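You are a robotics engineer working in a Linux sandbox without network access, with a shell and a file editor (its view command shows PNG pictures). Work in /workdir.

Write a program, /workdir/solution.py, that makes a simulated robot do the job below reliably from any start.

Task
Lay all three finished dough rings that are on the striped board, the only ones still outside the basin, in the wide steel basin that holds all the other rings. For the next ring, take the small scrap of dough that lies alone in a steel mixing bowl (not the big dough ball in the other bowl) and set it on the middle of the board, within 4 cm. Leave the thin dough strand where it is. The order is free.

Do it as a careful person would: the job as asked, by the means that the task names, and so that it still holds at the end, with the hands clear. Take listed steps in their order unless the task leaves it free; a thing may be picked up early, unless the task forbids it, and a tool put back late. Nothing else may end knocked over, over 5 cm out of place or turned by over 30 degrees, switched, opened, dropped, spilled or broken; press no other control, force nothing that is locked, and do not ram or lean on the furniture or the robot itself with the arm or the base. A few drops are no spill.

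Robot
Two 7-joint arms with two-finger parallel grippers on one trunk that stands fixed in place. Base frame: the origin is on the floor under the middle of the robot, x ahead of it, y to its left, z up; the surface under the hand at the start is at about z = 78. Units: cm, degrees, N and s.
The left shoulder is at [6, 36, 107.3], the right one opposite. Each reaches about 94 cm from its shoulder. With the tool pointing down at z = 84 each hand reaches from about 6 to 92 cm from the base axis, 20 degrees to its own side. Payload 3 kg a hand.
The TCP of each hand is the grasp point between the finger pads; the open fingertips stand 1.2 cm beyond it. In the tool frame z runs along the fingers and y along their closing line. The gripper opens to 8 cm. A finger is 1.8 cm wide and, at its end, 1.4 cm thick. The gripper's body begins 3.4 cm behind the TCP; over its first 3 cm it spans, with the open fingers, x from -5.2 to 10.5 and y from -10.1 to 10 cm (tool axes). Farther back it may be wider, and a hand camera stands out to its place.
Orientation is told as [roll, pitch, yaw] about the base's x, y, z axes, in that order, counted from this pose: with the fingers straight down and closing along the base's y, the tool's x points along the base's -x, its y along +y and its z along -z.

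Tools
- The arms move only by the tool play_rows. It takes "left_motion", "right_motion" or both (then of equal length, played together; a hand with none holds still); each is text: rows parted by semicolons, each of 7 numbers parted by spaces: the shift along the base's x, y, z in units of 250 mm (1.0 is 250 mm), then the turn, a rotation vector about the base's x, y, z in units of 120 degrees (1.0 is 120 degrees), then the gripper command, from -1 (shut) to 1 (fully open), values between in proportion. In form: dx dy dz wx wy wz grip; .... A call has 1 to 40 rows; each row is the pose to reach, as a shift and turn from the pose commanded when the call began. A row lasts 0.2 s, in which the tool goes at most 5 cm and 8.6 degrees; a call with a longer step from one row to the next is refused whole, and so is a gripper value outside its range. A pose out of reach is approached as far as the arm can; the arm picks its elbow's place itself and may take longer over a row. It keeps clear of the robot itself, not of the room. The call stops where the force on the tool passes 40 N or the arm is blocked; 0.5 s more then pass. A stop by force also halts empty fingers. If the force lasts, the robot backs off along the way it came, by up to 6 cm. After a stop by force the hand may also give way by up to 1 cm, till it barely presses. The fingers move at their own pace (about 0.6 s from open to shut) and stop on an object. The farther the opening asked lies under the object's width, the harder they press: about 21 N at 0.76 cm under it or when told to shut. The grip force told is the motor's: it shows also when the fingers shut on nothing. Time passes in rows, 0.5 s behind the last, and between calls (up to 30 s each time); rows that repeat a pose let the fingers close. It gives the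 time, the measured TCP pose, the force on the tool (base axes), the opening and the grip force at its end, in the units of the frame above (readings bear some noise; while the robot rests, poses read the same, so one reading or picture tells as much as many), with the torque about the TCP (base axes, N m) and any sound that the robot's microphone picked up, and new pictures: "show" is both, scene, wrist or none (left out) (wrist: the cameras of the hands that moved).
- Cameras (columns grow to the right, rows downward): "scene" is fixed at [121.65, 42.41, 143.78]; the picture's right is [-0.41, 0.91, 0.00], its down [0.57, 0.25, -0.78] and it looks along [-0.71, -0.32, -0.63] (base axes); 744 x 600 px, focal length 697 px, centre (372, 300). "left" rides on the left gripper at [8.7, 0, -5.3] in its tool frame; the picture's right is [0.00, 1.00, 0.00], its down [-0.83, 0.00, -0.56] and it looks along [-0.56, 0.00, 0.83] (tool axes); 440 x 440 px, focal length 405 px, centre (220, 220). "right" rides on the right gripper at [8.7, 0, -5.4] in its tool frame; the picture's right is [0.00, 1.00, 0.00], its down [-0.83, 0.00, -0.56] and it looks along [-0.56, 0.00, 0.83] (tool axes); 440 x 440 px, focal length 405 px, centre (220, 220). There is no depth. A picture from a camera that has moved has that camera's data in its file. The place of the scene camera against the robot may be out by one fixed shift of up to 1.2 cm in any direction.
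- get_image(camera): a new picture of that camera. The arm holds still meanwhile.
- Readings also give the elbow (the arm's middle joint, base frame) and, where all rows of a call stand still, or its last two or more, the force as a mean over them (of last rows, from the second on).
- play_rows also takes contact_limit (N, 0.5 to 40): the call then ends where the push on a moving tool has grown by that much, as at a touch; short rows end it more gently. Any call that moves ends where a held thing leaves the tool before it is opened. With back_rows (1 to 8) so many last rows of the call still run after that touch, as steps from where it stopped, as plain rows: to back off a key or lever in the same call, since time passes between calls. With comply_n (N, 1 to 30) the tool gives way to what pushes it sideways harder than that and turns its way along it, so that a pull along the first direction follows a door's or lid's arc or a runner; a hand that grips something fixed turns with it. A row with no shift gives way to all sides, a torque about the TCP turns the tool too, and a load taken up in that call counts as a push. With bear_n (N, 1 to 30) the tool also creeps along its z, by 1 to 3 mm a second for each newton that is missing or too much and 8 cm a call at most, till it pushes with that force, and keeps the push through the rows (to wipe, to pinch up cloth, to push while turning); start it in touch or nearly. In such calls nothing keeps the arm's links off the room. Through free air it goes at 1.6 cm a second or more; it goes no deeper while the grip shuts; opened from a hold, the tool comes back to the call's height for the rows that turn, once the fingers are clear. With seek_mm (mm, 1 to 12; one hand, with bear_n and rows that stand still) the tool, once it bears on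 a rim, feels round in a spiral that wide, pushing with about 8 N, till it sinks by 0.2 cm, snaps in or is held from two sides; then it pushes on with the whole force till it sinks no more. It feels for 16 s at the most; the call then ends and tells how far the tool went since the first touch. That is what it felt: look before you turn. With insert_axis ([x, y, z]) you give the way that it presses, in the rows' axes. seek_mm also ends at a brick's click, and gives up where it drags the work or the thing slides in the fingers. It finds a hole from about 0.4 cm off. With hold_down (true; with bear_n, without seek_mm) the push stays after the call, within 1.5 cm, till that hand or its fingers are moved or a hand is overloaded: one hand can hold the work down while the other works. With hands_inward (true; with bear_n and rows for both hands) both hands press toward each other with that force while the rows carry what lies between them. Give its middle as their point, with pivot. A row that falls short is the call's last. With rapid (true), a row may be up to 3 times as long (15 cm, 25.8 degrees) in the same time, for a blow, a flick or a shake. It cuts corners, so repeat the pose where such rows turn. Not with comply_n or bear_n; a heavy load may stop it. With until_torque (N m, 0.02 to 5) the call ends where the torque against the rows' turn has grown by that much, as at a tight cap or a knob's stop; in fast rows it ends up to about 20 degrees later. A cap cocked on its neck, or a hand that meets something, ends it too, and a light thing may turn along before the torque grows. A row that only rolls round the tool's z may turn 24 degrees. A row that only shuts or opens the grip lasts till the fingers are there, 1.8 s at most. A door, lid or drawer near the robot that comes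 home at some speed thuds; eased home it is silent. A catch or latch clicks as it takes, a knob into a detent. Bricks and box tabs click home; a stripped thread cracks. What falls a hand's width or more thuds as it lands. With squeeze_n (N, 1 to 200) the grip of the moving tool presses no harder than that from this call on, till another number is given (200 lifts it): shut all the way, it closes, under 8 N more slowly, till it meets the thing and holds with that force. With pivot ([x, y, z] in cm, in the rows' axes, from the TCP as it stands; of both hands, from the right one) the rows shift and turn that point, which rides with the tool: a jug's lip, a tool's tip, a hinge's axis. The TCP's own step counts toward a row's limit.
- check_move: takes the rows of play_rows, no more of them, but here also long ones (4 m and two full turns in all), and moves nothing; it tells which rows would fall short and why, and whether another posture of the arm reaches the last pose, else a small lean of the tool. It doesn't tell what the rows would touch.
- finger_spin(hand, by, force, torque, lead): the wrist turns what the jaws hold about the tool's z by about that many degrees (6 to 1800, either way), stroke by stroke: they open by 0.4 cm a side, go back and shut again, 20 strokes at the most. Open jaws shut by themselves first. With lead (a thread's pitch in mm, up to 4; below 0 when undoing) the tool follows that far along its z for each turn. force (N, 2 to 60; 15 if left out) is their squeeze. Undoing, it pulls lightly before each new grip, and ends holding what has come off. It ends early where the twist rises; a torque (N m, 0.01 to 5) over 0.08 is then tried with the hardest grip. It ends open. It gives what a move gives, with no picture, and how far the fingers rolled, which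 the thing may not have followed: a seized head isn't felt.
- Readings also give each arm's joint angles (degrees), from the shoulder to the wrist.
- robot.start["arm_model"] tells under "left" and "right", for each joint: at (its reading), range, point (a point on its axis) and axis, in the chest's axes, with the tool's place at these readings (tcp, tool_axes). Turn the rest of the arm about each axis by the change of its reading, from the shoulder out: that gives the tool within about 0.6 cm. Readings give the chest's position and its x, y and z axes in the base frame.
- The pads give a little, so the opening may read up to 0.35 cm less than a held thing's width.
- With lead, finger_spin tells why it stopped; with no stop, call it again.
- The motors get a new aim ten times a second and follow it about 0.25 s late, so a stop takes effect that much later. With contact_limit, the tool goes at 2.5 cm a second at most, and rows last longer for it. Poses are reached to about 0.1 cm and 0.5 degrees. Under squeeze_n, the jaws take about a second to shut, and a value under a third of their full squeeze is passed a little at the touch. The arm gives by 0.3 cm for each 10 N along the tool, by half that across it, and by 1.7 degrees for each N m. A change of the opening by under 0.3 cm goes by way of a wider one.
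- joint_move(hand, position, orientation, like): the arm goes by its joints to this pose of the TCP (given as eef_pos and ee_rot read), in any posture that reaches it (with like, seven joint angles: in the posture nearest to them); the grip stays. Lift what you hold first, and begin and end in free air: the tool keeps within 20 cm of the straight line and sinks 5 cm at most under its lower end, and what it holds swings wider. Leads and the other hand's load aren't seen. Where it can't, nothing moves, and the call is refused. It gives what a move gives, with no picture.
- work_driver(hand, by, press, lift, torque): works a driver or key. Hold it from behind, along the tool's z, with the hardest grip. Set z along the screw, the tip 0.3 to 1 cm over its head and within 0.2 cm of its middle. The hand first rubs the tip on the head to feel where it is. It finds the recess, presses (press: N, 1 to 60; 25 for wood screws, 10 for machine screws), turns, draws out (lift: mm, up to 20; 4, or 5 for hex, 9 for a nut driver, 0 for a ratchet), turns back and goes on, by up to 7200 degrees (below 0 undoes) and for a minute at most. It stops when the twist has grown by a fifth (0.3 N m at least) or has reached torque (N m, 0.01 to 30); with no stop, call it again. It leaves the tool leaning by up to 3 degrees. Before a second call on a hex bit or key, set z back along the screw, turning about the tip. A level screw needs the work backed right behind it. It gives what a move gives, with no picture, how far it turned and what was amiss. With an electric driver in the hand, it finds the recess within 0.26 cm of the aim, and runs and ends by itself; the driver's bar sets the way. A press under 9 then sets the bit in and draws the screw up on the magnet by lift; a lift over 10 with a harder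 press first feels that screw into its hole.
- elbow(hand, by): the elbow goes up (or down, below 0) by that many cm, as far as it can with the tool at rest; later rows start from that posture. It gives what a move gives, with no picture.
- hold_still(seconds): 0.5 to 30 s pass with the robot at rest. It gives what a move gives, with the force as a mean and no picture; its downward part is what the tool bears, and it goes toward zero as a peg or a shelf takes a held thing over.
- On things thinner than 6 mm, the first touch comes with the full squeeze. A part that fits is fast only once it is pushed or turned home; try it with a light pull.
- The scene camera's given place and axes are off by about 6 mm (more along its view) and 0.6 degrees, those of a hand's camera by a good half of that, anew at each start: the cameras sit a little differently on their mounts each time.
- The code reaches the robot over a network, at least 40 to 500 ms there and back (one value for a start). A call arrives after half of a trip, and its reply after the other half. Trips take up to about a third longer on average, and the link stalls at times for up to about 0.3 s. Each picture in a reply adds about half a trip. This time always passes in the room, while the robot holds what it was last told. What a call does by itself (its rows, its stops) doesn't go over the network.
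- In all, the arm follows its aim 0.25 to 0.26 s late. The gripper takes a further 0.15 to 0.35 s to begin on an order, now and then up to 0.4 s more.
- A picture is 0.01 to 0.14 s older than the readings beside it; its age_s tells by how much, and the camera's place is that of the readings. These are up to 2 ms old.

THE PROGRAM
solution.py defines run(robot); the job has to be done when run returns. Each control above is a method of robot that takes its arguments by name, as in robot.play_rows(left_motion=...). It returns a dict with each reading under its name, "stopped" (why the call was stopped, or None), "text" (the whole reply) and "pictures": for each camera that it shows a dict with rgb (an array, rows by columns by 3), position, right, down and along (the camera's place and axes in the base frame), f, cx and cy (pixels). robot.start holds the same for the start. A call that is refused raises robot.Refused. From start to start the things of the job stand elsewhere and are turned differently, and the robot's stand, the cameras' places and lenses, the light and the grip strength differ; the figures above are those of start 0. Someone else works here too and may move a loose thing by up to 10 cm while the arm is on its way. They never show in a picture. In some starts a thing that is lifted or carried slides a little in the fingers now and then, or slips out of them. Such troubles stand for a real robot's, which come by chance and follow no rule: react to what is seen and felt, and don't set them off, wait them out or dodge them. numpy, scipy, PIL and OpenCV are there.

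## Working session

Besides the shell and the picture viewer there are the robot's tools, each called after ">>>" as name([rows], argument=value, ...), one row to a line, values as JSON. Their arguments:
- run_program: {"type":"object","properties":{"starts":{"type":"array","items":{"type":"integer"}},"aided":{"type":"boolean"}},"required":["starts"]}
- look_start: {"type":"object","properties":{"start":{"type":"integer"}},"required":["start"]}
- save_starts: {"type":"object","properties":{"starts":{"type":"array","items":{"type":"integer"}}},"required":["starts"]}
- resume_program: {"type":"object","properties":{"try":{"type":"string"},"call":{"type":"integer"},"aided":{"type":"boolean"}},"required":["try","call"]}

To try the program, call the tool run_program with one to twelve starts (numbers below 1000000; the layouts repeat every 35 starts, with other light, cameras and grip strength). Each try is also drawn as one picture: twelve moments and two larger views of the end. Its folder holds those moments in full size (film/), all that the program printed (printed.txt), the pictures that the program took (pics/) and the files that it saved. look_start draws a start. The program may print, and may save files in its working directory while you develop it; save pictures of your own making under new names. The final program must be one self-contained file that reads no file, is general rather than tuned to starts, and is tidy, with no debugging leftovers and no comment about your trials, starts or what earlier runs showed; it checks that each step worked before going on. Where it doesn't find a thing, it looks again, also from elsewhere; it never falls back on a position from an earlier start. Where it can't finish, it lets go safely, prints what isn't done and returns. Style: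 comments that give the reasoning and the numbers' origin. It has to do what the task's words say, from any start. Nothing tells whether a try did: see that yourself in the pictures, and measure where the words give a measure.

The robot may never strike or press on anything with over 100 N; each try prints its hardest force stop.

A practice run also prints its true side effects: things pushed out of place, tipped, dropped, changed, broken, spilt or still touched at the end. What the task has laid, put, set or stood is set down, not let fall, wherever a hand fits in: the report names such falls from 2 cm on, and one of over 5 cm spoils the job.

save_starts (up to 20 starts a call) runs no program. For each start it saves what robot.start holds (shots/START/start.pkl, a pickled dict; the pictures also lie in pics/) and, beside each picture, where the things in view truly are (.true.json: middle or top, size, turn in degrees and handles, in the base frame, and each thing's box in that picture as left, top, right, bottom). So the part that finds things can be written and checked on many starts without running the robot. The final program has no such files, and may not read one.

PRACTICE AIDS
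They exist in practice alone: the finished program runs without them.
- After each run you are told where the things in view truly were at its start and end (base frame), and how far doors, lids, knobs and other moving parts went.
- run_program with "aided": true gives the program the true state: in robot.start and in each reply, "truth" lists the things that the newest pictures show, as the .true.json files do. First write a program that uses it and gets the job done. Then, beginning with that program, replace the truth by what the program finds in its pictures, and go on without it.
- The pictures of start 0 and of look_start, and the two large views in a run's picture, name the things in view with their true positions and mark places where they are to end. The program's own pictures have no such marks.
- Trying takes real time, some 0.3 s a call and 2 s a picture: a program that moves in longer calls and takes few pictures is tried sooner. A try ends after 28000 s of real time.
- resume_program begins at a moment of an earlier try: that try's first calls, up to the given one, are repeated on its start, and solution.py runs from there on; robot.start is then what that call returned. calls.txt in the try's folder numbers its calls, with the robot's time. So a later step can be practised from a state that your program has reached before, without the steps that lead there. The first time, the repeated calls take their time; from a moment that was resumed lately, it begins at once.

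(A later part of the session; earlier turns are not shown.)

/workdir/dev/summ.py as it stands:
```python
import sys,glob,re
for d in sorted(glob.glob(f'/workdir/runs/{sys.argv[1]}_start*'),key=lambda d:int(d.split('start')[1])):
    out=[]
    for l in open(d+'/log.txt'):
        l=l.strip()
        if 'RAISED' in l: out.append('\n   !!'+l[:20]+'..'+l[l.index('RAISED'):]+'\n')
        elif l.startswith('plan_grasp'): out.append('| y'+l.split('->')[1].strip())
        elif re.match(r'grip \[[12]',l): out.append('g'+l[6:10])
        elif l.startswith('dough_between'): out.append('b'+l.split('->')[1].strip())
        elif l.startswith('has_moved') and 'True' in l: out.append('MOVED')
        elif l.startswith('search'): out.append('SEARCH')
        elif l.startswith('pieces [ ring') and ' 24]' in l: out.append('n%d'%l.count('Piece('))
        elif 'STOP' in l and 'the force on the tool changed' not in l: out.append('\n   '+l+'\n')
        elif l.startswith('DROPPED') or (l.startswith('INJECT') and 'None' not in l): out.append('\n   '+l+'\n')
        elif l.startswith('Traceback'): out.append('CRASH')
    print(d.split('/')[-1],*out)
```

>>> run_program(starts=[1,2,3,4,5,6], aided=true)

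```text
start 1: the program ran to its end; ended at 374 s after 222 calls; force stops 0; side effects: none; picture: runs/012_start1/film.png
truly, at the start (base frame, cm): dough scrap middle [71.2, 28.1, 79.2]; striped board top [44.0, 23.0, 79.6], turned 90.0 degrees; dough ring middle [42.0, 14.0, 79.8]; basin top [68.7, -12.5, 78.4], turned 90.0 degrees; dough ring middle [49.0, 17.0, 79.8]; dough ring middle [38.0, 19.0, 79.8]; steel mixing bowl middle [71.0, 28.0, 82.1], turned 90.0 degrees; steel mixing bowl middle [56.0, 52.5, 82.1], turned 90.0 degrees; dough strand middle [38.9, 32.0, 79.8]; striped board middle [44.0, 22.7, 78.8], turned 90.0 degrees; dough ball middle [56.5, 52.0, 80.5]; wide steel basin middle [68.7, -12.5, 82.0], turned 90.0 degrees; dough ring middle [66.7, -21.4, 78.6]; dough ring middle [66.1, -23.8, 78.6]; hanging ring middle [44.3, 6.5, 78.5], turned to -0.4 degrees (shut -1.0, open 100.0); dough ring middle [66.6, -26.3, 78.6]
truly, at the end (base frame, cm): dough scrap middle [43.3, 22.7, 80.4]; striped board top [44.0, 23.0, 79.6], turned 90.0 degrees; dough ring middle [68.7, -12.6, 78.6]; basin top [68.7, -12.5, 78.4], turned 90.0 degrees; dough ring middle [72.6, -12.7, 78.6]; dough ring middle [64.6, -12.7, 78.6]
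truly, parts that move: hanging ring turns from -1 (shut) to 100 (open) degrees: -0.4 at the start, -0.4 to -0.2 on the way, -0.4 at the end
Done: three rings laid in the basin, and the scrap set on the middle of the board.

start 2: the program ran to its end; ended at 536 s after 332 calls; force stops 0; side effects: none; picture: runs/012_start2/film.png
truly, at the start (base frame, cm): dough scrap middle [71.2, 18.1, 79.2]; striped board top [44.0, 13.0, 79.6], turned 90.0 degrees; dough ring middle [42.0, 4.0, 79.8]; basin top [68.7, -22.5, 78.4], turned 90.0 degrees; dough ring middle [49.0, 7.0, 79.8]; dough ring middle [38.0, 9.0, 79.8]; steel mixing bowl middle [71.0, 18.0, 82.1], turned 90.0 degrees; steel mixing bowl middle [56.0, 42.5, 82.1], turned 90.0 degrees; hanging ring middle [44.3, -3.5, 78.5], turned to -0.4 degrees (shut -1.0, open 100.0); wide steel basin middle [68.7, -22.5, 82.0], turned 90.0 degrees; dough ball middle [56.5, 42.0, 80.5]; striped board middle [44.0, 12.7, 78.8], turned 90.0 degrees; dough ring middle [67.7, -8.6, 78.6]; dough ring middle [68.8, -10.9, 78.6]; dough ring middle [66.7, -31.4, 78.6]; dough strand middle [38.9, 22.0, 79.8]
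truly, at the end (base frame, cm): dough scrap middle [45.1, 10.8, 80.5]; striped board top [44.0, 13.0, 79.6], turned 90.0 degrees; dough ring middle [68.7, -22.6, 78.6]; basin top [68.7, -22.5, 78.4], turned 90.0 degrees; dough ring middle [62.7, -13.9, 78.6]; dough ring middle [64.8, -22.7, 78.6]; wide steel basin middle [52.5, -59.8, 82.0], turned 90.0 degrees
truly, parts that move: hanging ring turns from -1 (shut) to 100 (open) degrees: -0.4 at the start, -0.4 to -0.2 on the way, -0.4 at the end
Not done: the rings: 2 of 3 laid; no other is to be seen
Not done: the scrap: the scrap did not come up with the hand

start 3: the program ran to its end; ended at 481 s after 299 calls; force stops 0; side effects: none; picture: runs/012_start3/film.png
truly, at the start (base frame, cm): dough scrap middle [71.2, 23.1, 79.2]; striped board top [44.0, 18.0, 79.6], turned 90.0 degrees; dough ring middle [42.0, 9.0, 79.8]; basin top [68.7, -17.5, 78.4], turned 90.0 degrees; dough ring middle [49.0, 12.0, 79.8]; dough ring middle [38.0, 14.0, 79.8]; steel mixing bowl middle [71.0, 23.0, 82.1], turned 90.0 degrees; striped board middle [44.0, 17.7, 78.8], turned 90.0 degrees; dough strand middle [38.9, 27.0, 79.8]; steel mixing bowl middle [56.0, 47.5, 82.1], turned 90.0 degrees; wide steel basin middle [68.7, -17.5, 82.0], turned 90.0 degrees; dough ball middle [56.5, 47.0, 80.5]; dough ring middle [68.8, -5.9, 78.6]; dough ring middle [73.9, -7.4, 78.6]; dough ring middle [71.7, -6.0, 78.6]; dough ring middle [76.0, -8.8, 78.6]
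truly, at the end (base frame, cm): dough scrap middle [67.5, 18.9, 79.2]; striped board top [44.0, 18.0, 79.6], turned 90.0 degrees; dough ring middle [64.5, -17.7, 78.7]; basin top [68.7, -17.5, 78.4], turned 90.0 degrees; dough ring middle [68.6, -17.8, 78.6]; dough ring middle [72.6, -17.6, 78.6]
truly, parts that move: hanging ring turns from -1 (shut) to 100 (open) degrees: -0.4 at the start, -0.4 to -0.2 on the way, -0.2 at the end
Not done: the scrap: the scrap did not come up with the hand

start 4: the program ran to its end; ended at 312 s after 180 calls; force stops 0; side effects: none; picture: runs/012_start4/film.png
truly, at the start (base frame, cm): dough scrap middle [71.2, 33.1, 79.2]; striped board top [44.0, 28.0, 79.6], turned 90.0 degrees; dough ring middle [42.0, 19.0, 79.8]; basin top [68.7, -7.5, 78.4], turned 90.0 degrees; dough ring middle [49.0, 22.0, 79.8]; dough ring middle [38.0, 24.0, 79.8]; dough strand middle [38.9, 37.0, 79.8]; striped board middle [44.0, 27.7, 78.8], turned 90.0 degrees; steel mixing bowl middle [71.0, 33.0, 82.1], turned 90.0 degrees; steel mixing bowl middle [56.0, 57.5, 82.1], turned 90.0 degrees; dough ball middle [56.5, 57.0, 80.5]; hanging ring middle [44.3, 11.5, 78.5], turned to -0.4 degrees (shut -1.0, open 100.0); wide steel basin middle [68.7, -7.5, 82.0], turned 90.0 degrees; dough ring middle [66.7, -16.4, 78.6]; dough ring middle [66.1, -18.8, 78.6]; dough ring middle [67.7, 6.4, 78.6]
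truly, at the end (base frame, cm): dough scrap middle [43.4, 27.6, 80.4]; striped board top [44.0, 28.0, 79.6], turned 90.0 degrees; dough ring middle [64.6, -7.5, 78.6]; basin top [68.7, -7.5, 78.4], turned 90.0 degrees; dough ring middle [68.6, -7.4, 78.6]; dough ring middle [72.6, -7.5, 78.6]
truly, parts that move: hanging ring turns from -1 (shut) to 100 (open) degrees: -0.4 at the start, -0.4 to -0.2 on the way, -0.4 at the end
Done: three rings laid in the basin, and the scrap set on the middle of the board.

start 5: the program ran to its end; ended at 542 s after 275 calls; force stops 0; side effects: none; picture: runs/012_start5/film.png
truly, at the start (base frame, cm): dough scrap middle [71.2, 28.1, 79.2]; striped board top [44.0, 23.0, 79.6], turned 90.0 degrees; dough ring middle [42.0, 14.0, 79.8]; basin top [68.7, -12.5, 78.4], turned 90.0 degrees; dough ring middle [49.0, 17.0, 79.8]; dough ring middle [38.0, 19.0, 79.8]; dough strand middle [38.9, 32.0, 79.8]; striped board middle [44.0, 22.7, 78.8], turned 90.0 degrees; wide steel basin middle [68.7, -12.5, 82.0], turned 90.0 degrees; steel mixing bowl middle [56.0, 52.5, 82.1], turned 90.0 degrees; dough ring middle [66.7, -21.4, 78.6]; dough ring middle [66.1, -23.8, 78.6]; dough ball middle [56.5, 52.0, 80.5]; dough ring middle [66.6, -26.3, 78.6]; dough ring middle [69.4, -21.8, 78.6]; dough ring middle [68.6, -24.2, 78.6]
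truly, at the end (base frame, cm): dough scrap middle [55.5, 24.6, 79.0]; striped board top [44.0, 23.0, 79.6], turned 90.0 degrees; dough ring middle [65.3, -12.6, 78.6]; basin top [68.7, -12.5, 78.4], turned 90.0 degrees; dough ring middle [68.7, -12.7, 78.6]; dough ring middle [68.1, -12.2, 79.0]
truly, parts that move: hanging ring turns from -1 (shut) to 100 (open) degrees: -0.4 at the start, -0.4 to -0.2 on the way, -0.4 at the end
Not done: the rings: 2 of 3 laid; no other is to be seen
Not done: the scrap: the fingertips did not find the surface at its height

start 6: the program ran to its end; ended at 585 s after 333 calls; force stops 0; side effects: none; picture: runs/012_start6/film.png
truly, at the start (base frame, cm): dough scrap middle [71.2, 18.1, 79.2]; striped board top [44.0, 13.0, 79.6], turned 90.0 degrees; dough ring middle [42.0, 4.0, 79.8]; basin top [68.7, -22.5, 78.4], turned 90.0 degrees; dough ring middle [49.0, 7.0, 79.8]; dough ring middle [38.0, 9.0, 79.8]; steel mixing bowl middle [71.0, 18.0, 82.1], turned 90.0 degrees; wide steel basin middle [68.7, -22.5, 82.0], turned 90.0 degrees; dough ring middle [66.7, -31.4, 78.6]; dough ring middle [66.1, -33.8, 78.6]; dough ring middle [69.4, -31.8, 78.6]; dough ring middle [68.6, -34.2, 78.6]; dough ring middle [66.6, -36.3, 78.6]; dough ring middle [71.8, -30.7, 78.6]; dough ring middle [71.0, -33.8, 78.6]; dough ring middle [69.5, -36.4, 78.6]
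truly, at the end (base frame, cm): dough scrap middle [71.1, 21.9, 79.2]; striped board top [44.0, 13.0, 79.6], turned 90.0 degrees; dough ring middle [68.7, -22.6, 78.6]; basin top [68.7, -22.5, 78.4], turned 90.0 degrees; dough ring middle [72.5, -22.8, 78.6]; dough ring middle [64.8, -22.8, 78.6]; wide steel basin middle [52.5, -59.8, 82.0], turned 90.0 degrees
truly, parts that move: hanging ring turns from -1 (shut) to 100 (open) degrees: -0.4 at the start, -0.4 to -0.2 on the way, -0.4 at the end
Not done: the scrap: the scrap did not come up with the hand
```

```bash
cd /workdir/dev; python3 summ.py 012
```

```text
012_start1 n3 
   INJECT ring 1 ('drop', 0.37)
 | y[-30 0] g2.20 b0.49 g2.20 
   DROPPED at [56.16  5.99] [('dough ring', [58.7, 10.3, 78.2])]
 b0.00 
   !!lay [right [ 68.5  -..RAISED Trouble('the ring slipped out on the way')
 n2 | y[40 0] g2.13 b0.57 b0.54 n1 | y[40 0] g2.14 b0.63 b0.51 n0 SEARCH | y[-80 0] g1.94 b0.57 b0.54 n0 
   INJECT scrap 1 ('drop', 0)
 | y[-70 0] g2.34 b0.97 g2.34 
   DROPPED at [71.26 27.83] [('dough scrap', [71.2, 28.1, 79.2])]
 b0.00 
   !!lay [left [43.5  22...RAISED Trouble('the scrap slipped out on the way')
 | y[-70 0] g2.33 b0.97 b0.97
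012_start2 n3 
   INJECT ring 1 ('drop', 0.7)
 | y[-30 0] g2.23 b0.46 g2.23 
   DROPPED at [ 62.82 -13.72] [('dough ring', [62.7, -13.9, 78.6]), ('dough ring', [68.8, -10.9, 78.6]), ('dough ring', [67.7, -8.6, 78.6])]
 b0.00 
   !!lay [right [ 68.75 -..RAISED Trouble('the ring slipped out on the way')
 n2 | y[40 0] g2.13 b0.55 b0.56 n1 | y[50 0] g2.15 b0.00 
   !!pick [right Piece([3..RAISED Trouble('the ring did not come up with the hand')
 n1 | y[-40 0] g2.18 b0.52 b0.55 n0 SEARCH 
   INJECT scrap 1 ('drop', 0.8)
 | y[-70 0] g2.34 b0.97 g2.34 
   DROPPED at [49.33 13.83] [('dough scrap', [49.2, 14.1, 80.4])]
 b0.00 
   !!lay [left [43.83 12...RAISED Trouble('the scrap slipped out on the way')
 | y[-40 0] g2.60 b0.82 b0.00 
   !!lay [left [41.83 12...RAISED Trouble('the scrap slipped out on the way')
 | y[-10 0] g2.14 b0.00 
   !!pick [left Piece([45..RAISED Trouble('the scrap did not come up with the hand')
 | y[-20 0] g1.97 b0.00 
   !!pick [left Piece([45..RAISED Trouble('the scrap did not come up with the hand')
 | y[-20 0] g1.97 b0.00 
   !!pick [left Piece([45..RAISED Trouble('the scrap did not come up with the hand')
 | y[-10 0] g2.14 b0.00 
   !!pick [left Piece([45..RAISED Trouble('the scrap did not come up with the hand')
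 | y[-20 0] g1.95 b0.00 
   !!pick [left Piece([45..RAISED Trouble('the scrap did not come up with the hand')

012_start3 n3 | y[-40 0] g2.22 b0.49 b0.50 n2 
   INJECT ring 2 ('drop', 0.1)
 | y[40 0] g2.14 b0.62 g2.14 
   DROPPED at [44.58  6.27] [('dough ring', [41.2, 10.6, 79.9])]
 b0.00 
   !!lay [right [ 64.5  -..RAISED Trouble('the ring slipped out on the way')
 n2 | y[-30 0] g2.20 b0.54 b0.49 n1 | y[50 0] g2.12 b0.60 b0.57 n0 
   INJECT scrap 1 ('drop', 0.25)
 | y[-70 0] g2.39 b0.94 g2.39 
   DROPPED at [64.45 21.66] [('dough scrap', [67.6, 20.4, 79.2])]
 b0.00 
   !!lay [left [43.67 18...RAISED Trouble('the scrap slipped out on the way')
 | y[-10 15] 
   !!pick [left Piece([67..RAISED Trouble('the left hand met something on its way')
 | y[40 15] g2.26 b0.99 
   !!pick [left Piece([67..RAISED Trouble('the scrap did not come up with the hand')
 | y[-10 15] 
   !!pick [left Piece([67..RAISED Trouble('the left hand met something on its way')
 | y[-10 15] 
   !!pick [left Piece([67..RAISED Trouble('the left hand met something on its way')
 | y[-10 15] 
   !!pick [left Piece([67..RAISED Trouble('the left hand met something on its way')
 | y[40 15] g2.24 b0.98 
   !!pick [left Piece([67..RAISED Trouble('the scrap did not come up with the hand')

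012_start4 n3 
   INJECT ring 1 ('target', (-6, 7))
 | y[-30 0] g2.15 b0.49 MOVED b0.56 n2 
   INJECT ring 2 ('piece', (3, -4))
 
   !!pick [right Piece([4..RAISED Trouble('the ring is not where it was seen')
 n2 | y[50 0] g2.08 b0.61 b0.55 n1 | y[50 0] g2.15 b0.59 b0.59 n0 
   INJECT scrap 1 ('source', (-5, -8))
 
   !!pick [left Piece([66..RAISED Trouble('the scrap is not where it was seen')
 
   INJECT scrap 2 ('target', (7, -7))
 | y[-70 0] g2.39 b0.95 MOVED b0.94
012_start5 n3 | y[-30 0] g2.18 b0.42 b0.40 n2 | y[40 0] g2.13 b0.63 b0.52 n1 
   INJECT ring 3 ('drop', 0.99)
 | y[30 0] g2.13 b0.53 g2.13 
   DROPPED at [ 68.32 -12.43] [('dough ring', [65.3, -12.6, 78.6]), ('dough ring', [68.7, -12.7, 78.6]), ('dough ring', [68.1, -12.2, 79.0])]
 b0.00 
   !!lay [right [ 72.62 -..RAISED Trouble('the ring slipped out on the way')
 n0 SEARCH 
   INJECT scrap 1 ('drop', 0.57)
 | y[-70 0] g2.37 b0.96 g2.37 
   DROPPED at [55.52 24.95] [('dough scrap', [55.5, 24.6, 79.0])]
 b0.00 
   !!lay [left [43.62 22...RAISED Trouble('the scrap slipped out on the way')
 SEARCH | y[-160 0] 
   !!pick [left Piece([55..RAISED Trouble('the scrap is not where it was seen')
 SEARCH | y[-130 30] 
   !!pick [left Piece([55..RAISED Trouble('the left hand met something on its way')
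 SEARCH | y[-130 30] 
   !!pick [left Piece([55..RAISED Trouble('the left hand met something on its way')
 SEARCH | y[-130 30] 
   !!pick [left Piece([55..RAISED Trouble('the left hand met something on its way')
 SEARCH | y[-130 30] 
   !!touch [78.45] RAISED..RAISED Trouble('the fingertips did not find the surface at its height')
 
   !!pick [left Piece([55..RAISED Trouble('the fingertips did not find the surface at its height')
 SEARCH | y[-130 30] 
   !!touch [78.45] RAISED..RAISED Trouble('the fingertips did not find the surface at its height')
 
   !!pick [left Piece([55..RAISED Trouble('the fingertips did not find the surface at its height')

012_start6 n3 
   INJECT ring 1 ('source', (6, 7))
 
   !!pick [right Piece([5..RAISED Trouble('the ring is not where it was seen')
 n3 
   INJECT ring 2 ('put', 0, (-10, 13))
 | y[-30 0] g2.20 b0.47 g2.20 
   DROPPED at [38.97 20.02] [('dough ring', [38.9, 20.0, 79.9])]
 b0.00 
   !!lay [right [ 68.62 -..RAISED Trouble('the ring slipped out on the way')
 n3 | y[40 0] g2.13 b0.58 b0.51 n2 | y[40 0] g2.15 b0.58 b0.55 n1 | y[-70 0] g2.22 b0.40 b0.46 n0 
   INJECT scrap 1 ('put', 0, (0, 3.5), 2.5)
 | y[-70 0] g2.38 b0.94 g2.38 
   DROPPED at [71.27 21.45] [('dough scrap', [71.2, 21.5, 79.2])]
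 b0.00 
   !!lay [left [43.33 12...RAISED Trouble('the scrap slipped out on the way')
 | y[-100 15] g2.22 b0.98 
   !!pick [left Piece([71..RAISED Trouble('the scrap did not come up with the hand')
 | y[-100 15] g2.18 b0.97 
   !!pick [left Piece([71..RAISED Trouble('the scrap did not come up with the hand')
 | y[-100 15] g2.17 b0.12 
   !!pick [left Piece([70..RAISED Trouble('the scrap did not come up with the hand')
 | y[-100 15] g2.28 b0.00 
   !!pick [left Piece([70..RAISED Trouble('the scrap did not come up with the hand')
 | y[-100 15] g2.49 b0.05 
   !!pick [left Piece([71..RAISED Trouble('the scrap did not come up with the hand')
 | y[-100 15] g2.41 b0.05 
   !!pick [left Piece([71..RAISED Trouble('the scrap did not come up with the hand')
```

```bash
cd /workdir/dev; ls; wc -l p1_head.py p2_see.py p3_do.py; cat p1_head.py
```

```text
around.py
base.py
build.sh
exp1.py
geo.py
ids.py
inject.py
m_left_0.png
m_scene_0.png
m_scene_12.png
m_scene_24.png
mont.py
off.py
p1_head.py
p2_see.py
p3_do.py
plans.py
sheet.py
summ.py
t.png
t1.py
t2.py
t3.py
t4.py
t5.py
t6.py
t7.py
t8.py
t9.py
tab.py
wrap.py
   53 p1_head.py
  311 p2_see.py
  529 p3_do.py
  893 total
"""Lay the three dough rings from the striped board in the basin with the other
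rings, then set the dough scrap from its mixing bowl on the middle of the board.

Dough is plastic and gives way to about a newton. So the jaws are never shut on
it: they go to an opening a few millimetres under the width measured in the hand
camera, and pictures rather than forces tell whether a piece is held or laid.

Units are cm, degrees and N; places are in the base frame unless said otherwise.
"""
from dataclasses import dataclass

import cv2
import numpy as np
from scipy import ndimage, signal
from scipy.spatial.transform import Rotation

# ---------------------------------------------------------------- the things
# The table's height is the task's. It serves for looking only: every height
# that a grasp or a release depends on is found by touch.
TABLE = 78.0
RING_COUNT = 3
MOVED = 14.0   # how far off a thing is looked for: moved by up to 10, first seen to within 4

# Sizes of the things, as measured on them.
BOARD_SIZE = (30.0, 21.0)
BOARD_TOP = TABLE + 1.6
RING_HEIGHT = 0.45   # the thickness of its strand; a ring is about 2.4 across
SCRAP_HEIGHT = 1.8   # the scrap is about 3.5 by 2.4

# A steel vessel's inside as (radius, height over the table): from the middle of
# its floor to the floor's edge, up the wall and out to the edge of the rim.
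BASIN = ((0, 0.4), (15.5, 0.4), (18.0, 7.9), (19.5, 7.9))
BOWL = ((0, 0.4), (5.8, 0.4), (8.6, 2.2), (10.5, 5.1), (11.8, 7.5), (12.3, 8.2), (13.5, 8.2))

# ----------------------------------------------------------------- the robot
SIDES = {"left": 1, "right": -1}   # the sign of y on each arm's side
SHOULDER = np.array([6.0, 36.0])
TIP = 1.2                # the fingertips stand this far beyond the TCP
FINGER_WIDTH = 1.8
FINGER_THICKNESS = 1.4
TOOL_DOWN = Rotation.from_euler("y", 180, degrees=True)   # the tool's axes at ee_rot 0

# The parts of a hand that come lowest after the fingers, in the tool's axes:
# the underside of its body, the box in front of that, and the camera.
HAND = np.array([(x, y, -3.5) for x in (-1.8, 1.8) for y in np.linspace(-10.1, 10.1, 9)]
                + [(-5.2, y, -3.5) for y in (-2.3, 0, 2.3)]
                + [(x, y, -4.9) for x in (5.0, 8.0, 10.5) for y in (-2.2, 0, 2.2)])

# Places for the fingertips, given for the left arm and mirrored for the right.
CLEAR = TABLE + 10.5     # 2.3 over the highest rim: for close looks and for carrying
PARKED = (28.0, 60.0, TABLE + 39)   # out of the way of the other arm and of the cameras
VIEWPOINTS = [(x, y, TABLE + 41) for x, y in ((36, 25), (36, 50), (54, 20), (24, 22))]
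```

```bash
cd /workdir/dev; cat p2_see.py
```

```text
# ==================================================================== seeing
def level_grid(centre, half, step, z):
    """Points of a level square; the array's rows run along x, its columns along y."""
    ticks = np.arange(-round(half / step), round(half / step) + 1) * step
    x, y = np.meshgrid(centre[0] + ticks, centre[1] + ticks, indexing="ij")
    return np.dstack([x, y, np.full_like(x, z)])


def distance(a, b):
    """Level distance between points, or between arrays of them."""
    return np.linalg.norm(np.asarray(a)[..., :2] - np.asarray(b)[..., :2], axis=-1)


class Camera:
    """What is learnt about one camera: its colour cast and its mounting error."""

    # Colours are judged by log(R/G), "red", and log(G/B), "yellow", which shade
    # and exposure leave alone. The tablecloth is the colour reference.
    CLOTH = np.array([0.06, 0.62])

    def __init__(self):
        self.cast = np.zeros(2)
        self.shift = np.zeros(3)   # true minus given place, in the camera's own axes
        self.calibrated = False

    def tones(self, rgb):
        """Per pixel: log brightness, and (red, yellow) without the cast."""
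        # The blur calms the grain and the 6 keeps the ratios of dark pixels tame.
        logs = np.log(cv2.GaussianBlur(rgb.astype(np.float32), (0, 0), 0.7) + 6)
        return logs.mean(axis=2), (-np.diff(logs, axis=2) - self.cast).astype(np.float32)

    def learn_cast(self, rgb):
        """Take the cast from the cloth, the commonest colour of a wide view."""
        offsets = self.tones(rgb)[1].reshape(-1, 2) - self.CLOTH
        near = np.all(np.abs(offsets) < (0.13, 0.22), axis=1)
        if near.mean() > 0.05:
            self.cast = self.cast + np.median(offsets[near], axis=0)


class View:
    """One picture, sorted into materials, with the geometry to measure in it."""

    def __init__(self, picture, camera, hand=None):
        self.axes = np.array([picture["right"], picture["down"], picture["along"]], float)
        self.origin = np.array(picture["position"], float) + camera.shift @ self.axes
        self.focal = picture["f"]
        self.middle = np.array([picture["cx"], picture["cy"]]) - 0.5
        self.hand = hand

        rgb = picture["rgb"]
        self.brightness, colour = camera.tones(rgb)
        self.red, self.yellow = red, yellow = colour[..., 0], colour[..., 1]
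        # Yellow is about 0 on steel, under 0.6 on wood, 0.45 to 0.85 on the cloth
        # and over 1 on dough; red is under 0.15 on the cloth and over 0.17 on wood.
        # Where green is burnt out, dough reads paler than it is.
        self.dough = (yellow > np.where(rgb[..., 1] > 235, 0.7, 0.95)) & (red < 0.3)
        self.wood = (red > 0.17) & (yellow > 0.08) & ~self.dough
        self.cloth = (red < 0.15) & (yellow > 0.3) & ~self.dough
        self.steel = (yellow < 0.25) & ~self.wood
        self.seen = np.ones(red.shape, np.uint8)
        if hand is not None:
            self._hide_fingers()

    def admit_paler_dough(self, region, threshold):
        """Blur and glare make dough paler; where no cloth is behind it, less yellow will do."""
        self.dough |= region & (self.yellow > threshold) & (self.red < 0.3)

    def _hide_fingers(self):
        """Mark the pixels that the hand's own fingers cover."""
        inner = self.hand.opening / 2
        for side in (-1, 1):
            # A finger, with a small margin; towards its root it spreads outwards.
            corners = [(x, side * (inner + y), z) for x in (-1.0, 1.0)
                       for y, z in ((0, TIP + 0.1), (1.6, TIP + 0.1), (0, -3.0), (4.0, -3.0))]
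            outline = self.pixels(self.hand.to_base(corners)).round().astype(np.int32)
            cv2.fillConvexPoly(self.seen, cv2.convexHull(outline), 0)

    def pixels(self, points):
        """Column and row of points; those behind the camera go off the picture."""
        local = (np.asarray(points, float) - self.origin) @ self.axes.T
        place = self.middle + self.focal * local[..., :2] / np.maximum(local[..., 2:], 0.1)
        return np.where(local[..., 2:] > 0.1, np.clip(place, -9999, 9999), -9999)

    def sample(self, image, points):
        """An image's values at a 2-D array of points; 0 outside the picture."""
        return cv2.remap(image.astype(np.float32), self.pixels(points).astype(np.float32),
                         None, cv2.INTER_LINEAR)

    def evidence(self, material, against, points):
        """+1 where the points show one material, -1 where the other, 0 otherwise."""
        return self.sample((material.astype(np.float32) - against) * self.seen, points)

    def crossing(self, points, z):
        """Where the lines of sight to the points pass the height z."""
        rays = np.asarray(points, float) - self.origin
        return self.origin + rays * (z - self.origin[2]) / rays[..., 2:]

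    def ground(self, z):
        """Per pixel, the point at the height z that it looks at."""
        rows, columns = np.indices(self.seen.shape)
        rays = np.dstack([columns - self.middle[0], rows - self.middle[1], np.full(rows.shape, self.focal)])
        return self.crossing(self.origin + rays @ self.axes, z)

    def dough_between_fingers(self):
        """Share of the gap between the fingertips that shows dough."""
        half = self.hand.opening / 2 - 0.1
        x, y = np.meshgrid(np.linspace(-1.1, 1.1, 20), np.linspace(-half, half, 30))
        gap = np.dstack([x, y, np.full_like(x, TIP - 0.3)])
        return float(self.sample(self.dough, self.hand.to_base(gap)).mean())


def find_camera_shift(view):
    """The mounting error of a hand camera, from the pads in its own picture.

    The face of a pad is a black rectangle, with a pale metal strip on its outer
    side and the pale finger behind it. The shift that puts the most contrast on
    these edges makes the camera true where it matters: at the fingertips.
    """
    # Pairs of (dark, pale) points 0.05 cm either side of an edge, given as the
    # distance from the gripping face and the tool's z.
    face, outer, front, back, gap = 0.85, 0.98, 1.0, -0.47, 0.05
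    pairs = [((outer - gap, z), (outer + gap, z)) for z in np.linspace(-0.3, 0.8, 6)]
    pairs += [((y, front - gap), (y, front + gap)) for y in np.linspace(0.2, 0.8, 4)]
    pairs += [((y, back + gap), (y, back - gap)) for y in (0.7, 0.85)]

    marks = view.hand.to_base([(face, side * (view.hand.opening / 2 + y), z)
                               for side in (-1, 1) for pair in pairs for y, z in pair])

    def contrast(shifts):
        values = view.sample(view.brightness, marks[None] - (shifts @ view.axes)[:, None])
        return np.clip(values[:, 1::2] - values[:, ::2], -0.3, 1.0).mean(axis=1)

    # A coarse search over four times the stated error, then a fine one round its best.
    best = np.zeros(3)
    for spans, steps in (((1.0, 1.0, 2.1), (0.07, 0.07, 0.15)), ((0.12, 0.12, 0.3), (0.015, 0.015, 0.05))):
        ticks = [np.arange(-span, span + step / 2, step) for span, step in zip(spans, steps)]
        shifts = best + np.stack(np.meshgrid(*ticks), axis=-1).reshape(-1, 3)
        scores = contrast(shifts)
        # The edges are blurred, so the score has a flat top: take its middle.
        top = shifts[scores > scores.max() - 0.02]
        best = top[np.linalg.norm(top - shifts[scores.argmax()], axis=1) < 0.4].mean(axis=0)
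    return best if scores.max() > 0.3 else None


@dataclass(eq=False)
class Vessel:
    profile: tuple       # BASIN or BOWL
    centre: np.ndarray
    fit: float           # how well a rim was seen there, 0 to 1
    dough: float         # cm2 of dough seen on its floor

    @property
    def radius(self):
        return self.profile[-1][0]

    @property
    def rim(self):
        return TABLE + self.profile[-1][1]

    def height(self, points):
        """Height of the steel, or beside it the table, under the points."""
        radii, heights = zip(*self.profile)
        return TABLE + np.interp(distance(points, self.centre), radii, heights, right=0)

    def clearance(self, points):
        """Distance of points from the steel; below 0 for those in or under it."""
        outline = np.array(self.profile + ((self.radius, 0),))
        section = np.stack([distance(points, self.centre), points[..., 2] - TABLE], axis=-1)
        gaps = []
        for start, end in zip(outline, outline[1:]):
            edge = end - start
            along = np.clip((section - start) @ edge / (edge @ edge), 0, 1)
            gaps.append(np.linalg.norm(section - start - along[..., None] * edge, axis=-1))
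        return np.min(gaps, axis=0) * np.where(points[..., 2] < self.height(points), -1, 1)

    def find_again(self, view):
        """This vessel as the view shows it, or None."""
        # It is known to be there, so a rim that is half hidden by the arm will do.
        found = [vessel for vessel in find_vessels(view, self.profile, self.centre, MOVED, 0.125, 0.2)
                 if distance(vessel.centre, self.centre) < MOVED]
        return max(found, key=lambda vessel: vessel.fit, default=None)


def find_vessels(view, profile, around, half, step, least_fit=0.4):
    """Vessels of one size: circles at rim height with steel inside and none outside."""
    radius, depth = profile[-1]
    band = 1.3   # the width of a rim
    reach = distance(level_grid((0, 0), radius + band, step, 0), (0, 0))
    kernel = (np.abs(reach - radius) < band) * np.clip((radius - reach) / step, -1, 1)
    # The rim is rolled, so its outline lies a little under its top.
    points = level_grid(around, half + radius + band, step, TABLE + depth - 0.3)
    match = signal.fftconvolve(view.evidence(view.steel, ~view.steel, points), kernel, "same")
    shown = signal.fftconvolve(view.sample(view.seen, points), np.abs(kernel), "same")
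    # The added fifth of a circle keeps a short arc from passing for a rim.
    fit = match / (shown + 0.2 * np.abs(kernel).sum())
    peaks = (fit == ndimage.maximum_filter(fit, int(radius / step))) & (fit > least_fit)
    vessels = []
    for centre, quality in zip(points[peaks][:, :2], fit[peaks]):
        floor = level_grid(centre, profile[1][0], 0.2, TABLE + 1.0)
        inside = ((distance(floor, centre) < profile[1][0])
                  & (distance(view.crossing(floor, TABLE + depth), centre) < radius - band))
        dough = view.sample(view.dough, floor)[inside].sum() * 0.2 ** 2
        vessels.append(Vessel(profile, centre, float(quality), float(dough)))
    return vessels


@dataclass(eq=False)
class Board:
    centre: np.ndarray
    yaw: float           # direction of its long side
    fit: float           # share of it that was seen as wood

    def covers(self, points, inset=0.0):
        """Whether the points lie over the board, at least so far from its edge."""
        cos, sin = np.cos(np.radians(self.yaw)), np.sin(np.radians(self.yaw))
        local = (np.asarray(points)[..., :2] - self.centre) @ [[cos, -sin], [sin, cos]]
        return np.all(np.abs(local) <= np.array(BOARD_SIZE) / 2 - inset, axis=-1)

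    def find_again(self, view):
        """This board as the view shows it, or None."""
        return find_board([view], self.centre, MOVED, 0.25)


def find_board(views, around, half, step):
    """The rectangle that covers the most wood and the least cloth, or None."""
    corner = np.hypot(*BOARD_SIZE) / 2
    points = level_grid(around, half + corner, step, BOARD_TOP)
    evidence = sum(view.evidence(view.wood, view.cloth, points) for view in views)
    patch = level_grid((0, 0), corner, step, 0)
    best = None
    for yaw in range(0, 180, 3):
        kernel = Board(np.zeros(2), yaw, 0).covers(patch).astype(np.float32)
        fit = signal.fftconvolve(evidence, kernel / kernel.sum(), "same")
        if best is None or fit.max() > best.fit:
            best = Board(points[fit > fit.max() - 0.003][:, :2].mean(axis=0), yaw, float(fit.max()))
    return best if best.fit > 0.3 else None


class Piece:
    """A piece of dough, as the points that it covers at half its height."""

    STEP = 0.05   # the points' spacing: about two pixels at the fingertips

    def __init__(self, points, holed, cut):
        self.points = points[:, :2]
        self.holed = holed
        self.cut = cut   # part of it may lie outside the picture or behind a finger
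        self.area = len(points) * self.STEP ** 2
        angles = np.radians(np.arange(0, 180, 10))
        directions = np.column_stack([np.cos(angles), np.sin(angles)])
        middles, widths = np.transpose([self.span(direction) for direction in directions])
        self.width, self.length = widths.min(), widths.max()
        # The point midway between the outline's extremes, in all directions at once.
        self.centre = np.linalg.lstsq(directions, middles, rcond=None)[0]

    def span(self, direction):
        """The middle and the width of the piece along a level direction."""
        spread = self.points @ direction[:2]
        return (spread.min() + spread.max()) / 2, spread.max() - spread.min() + self.STEP

    def is_ring(self):
        # A ring covers about 3 cm2; one that is bent or seen aslant may show no
        # hole. The strand is three times as long and a fifth as wide.
        return (not self.cut and self.width > 1.3 and 1.8 < self.length < 3.8
                and 1.5 < self.area < (5.5 if self.holed else 4.0))

    def is_scrap(self):
        # The scrap covers 5 to 8 cm2, the big ball about ten times that.
        return not self.cut and not self.holed and self.length < 6.5 and 4.0 <= self.area < 16


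def find_pieces(view, around, half, z):
    """The pieces of dough near a place, their middles taken to be at the height z."""
    step = Piece.STEP
    points = level_grid(around, half, step, z)
    dough = ndimage.binary_opening(view.sample(view.dough, points) > 0.5, np.ones((3, 3)))
    edge = ~ndimage.binary_erosion(view.sample(view.seen, points) > 0.99, iterations=2)
    blobs, _ = ndimage.label(dough)
    pieces = []
    for number, box in enumerate(ndimage.find_objects(blobs), start=1):
        blob = blobs[box] == number
        if blob.sum() * step ** 2 < 0.5:
            continue
        # A ring's hole is about 1.6 cm2; smaller gaps are creases or glints.
        gaps, count = ndimage.label(ndimage.binary_fill_holes(blob) & ~blob)
        holes = [gaps == i for i in range(1, count + 1) if 0.4 < (gaps == i).sum() * step ** 2 < 3.0]
        parts = [blob]
        if holes and blob.sum() * step ** 2 > 5.0:
            # Rings that touch other dough are told apart by their holes.
            parts = [blob & (ndimage.distance_transform_edt(~hole) * step < RING_HEIGHT + 0.1)
                     for hole in holes]
        pieces += [Piece(points[box][part], bool(holes), edge[box][part].any()) for part in parts]
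    return pieces


def dough_points(view, around, half, z, step=0.1):
    """All the points near a place that show dough."""
    points = level_grid(around, half, step, z)
    return points[ndimage.binary_opening(view.sample(view.dough, points) > 0.5)][:, :2]


@dataclass
class HandPose:
    position: np.ndarray
    axes: np.ndarray     # the tool's x, y and z as columns
    opening: float

    def to_base(self, points):
        return self.position + np.asarray(points, float) @ self.axes.T
```

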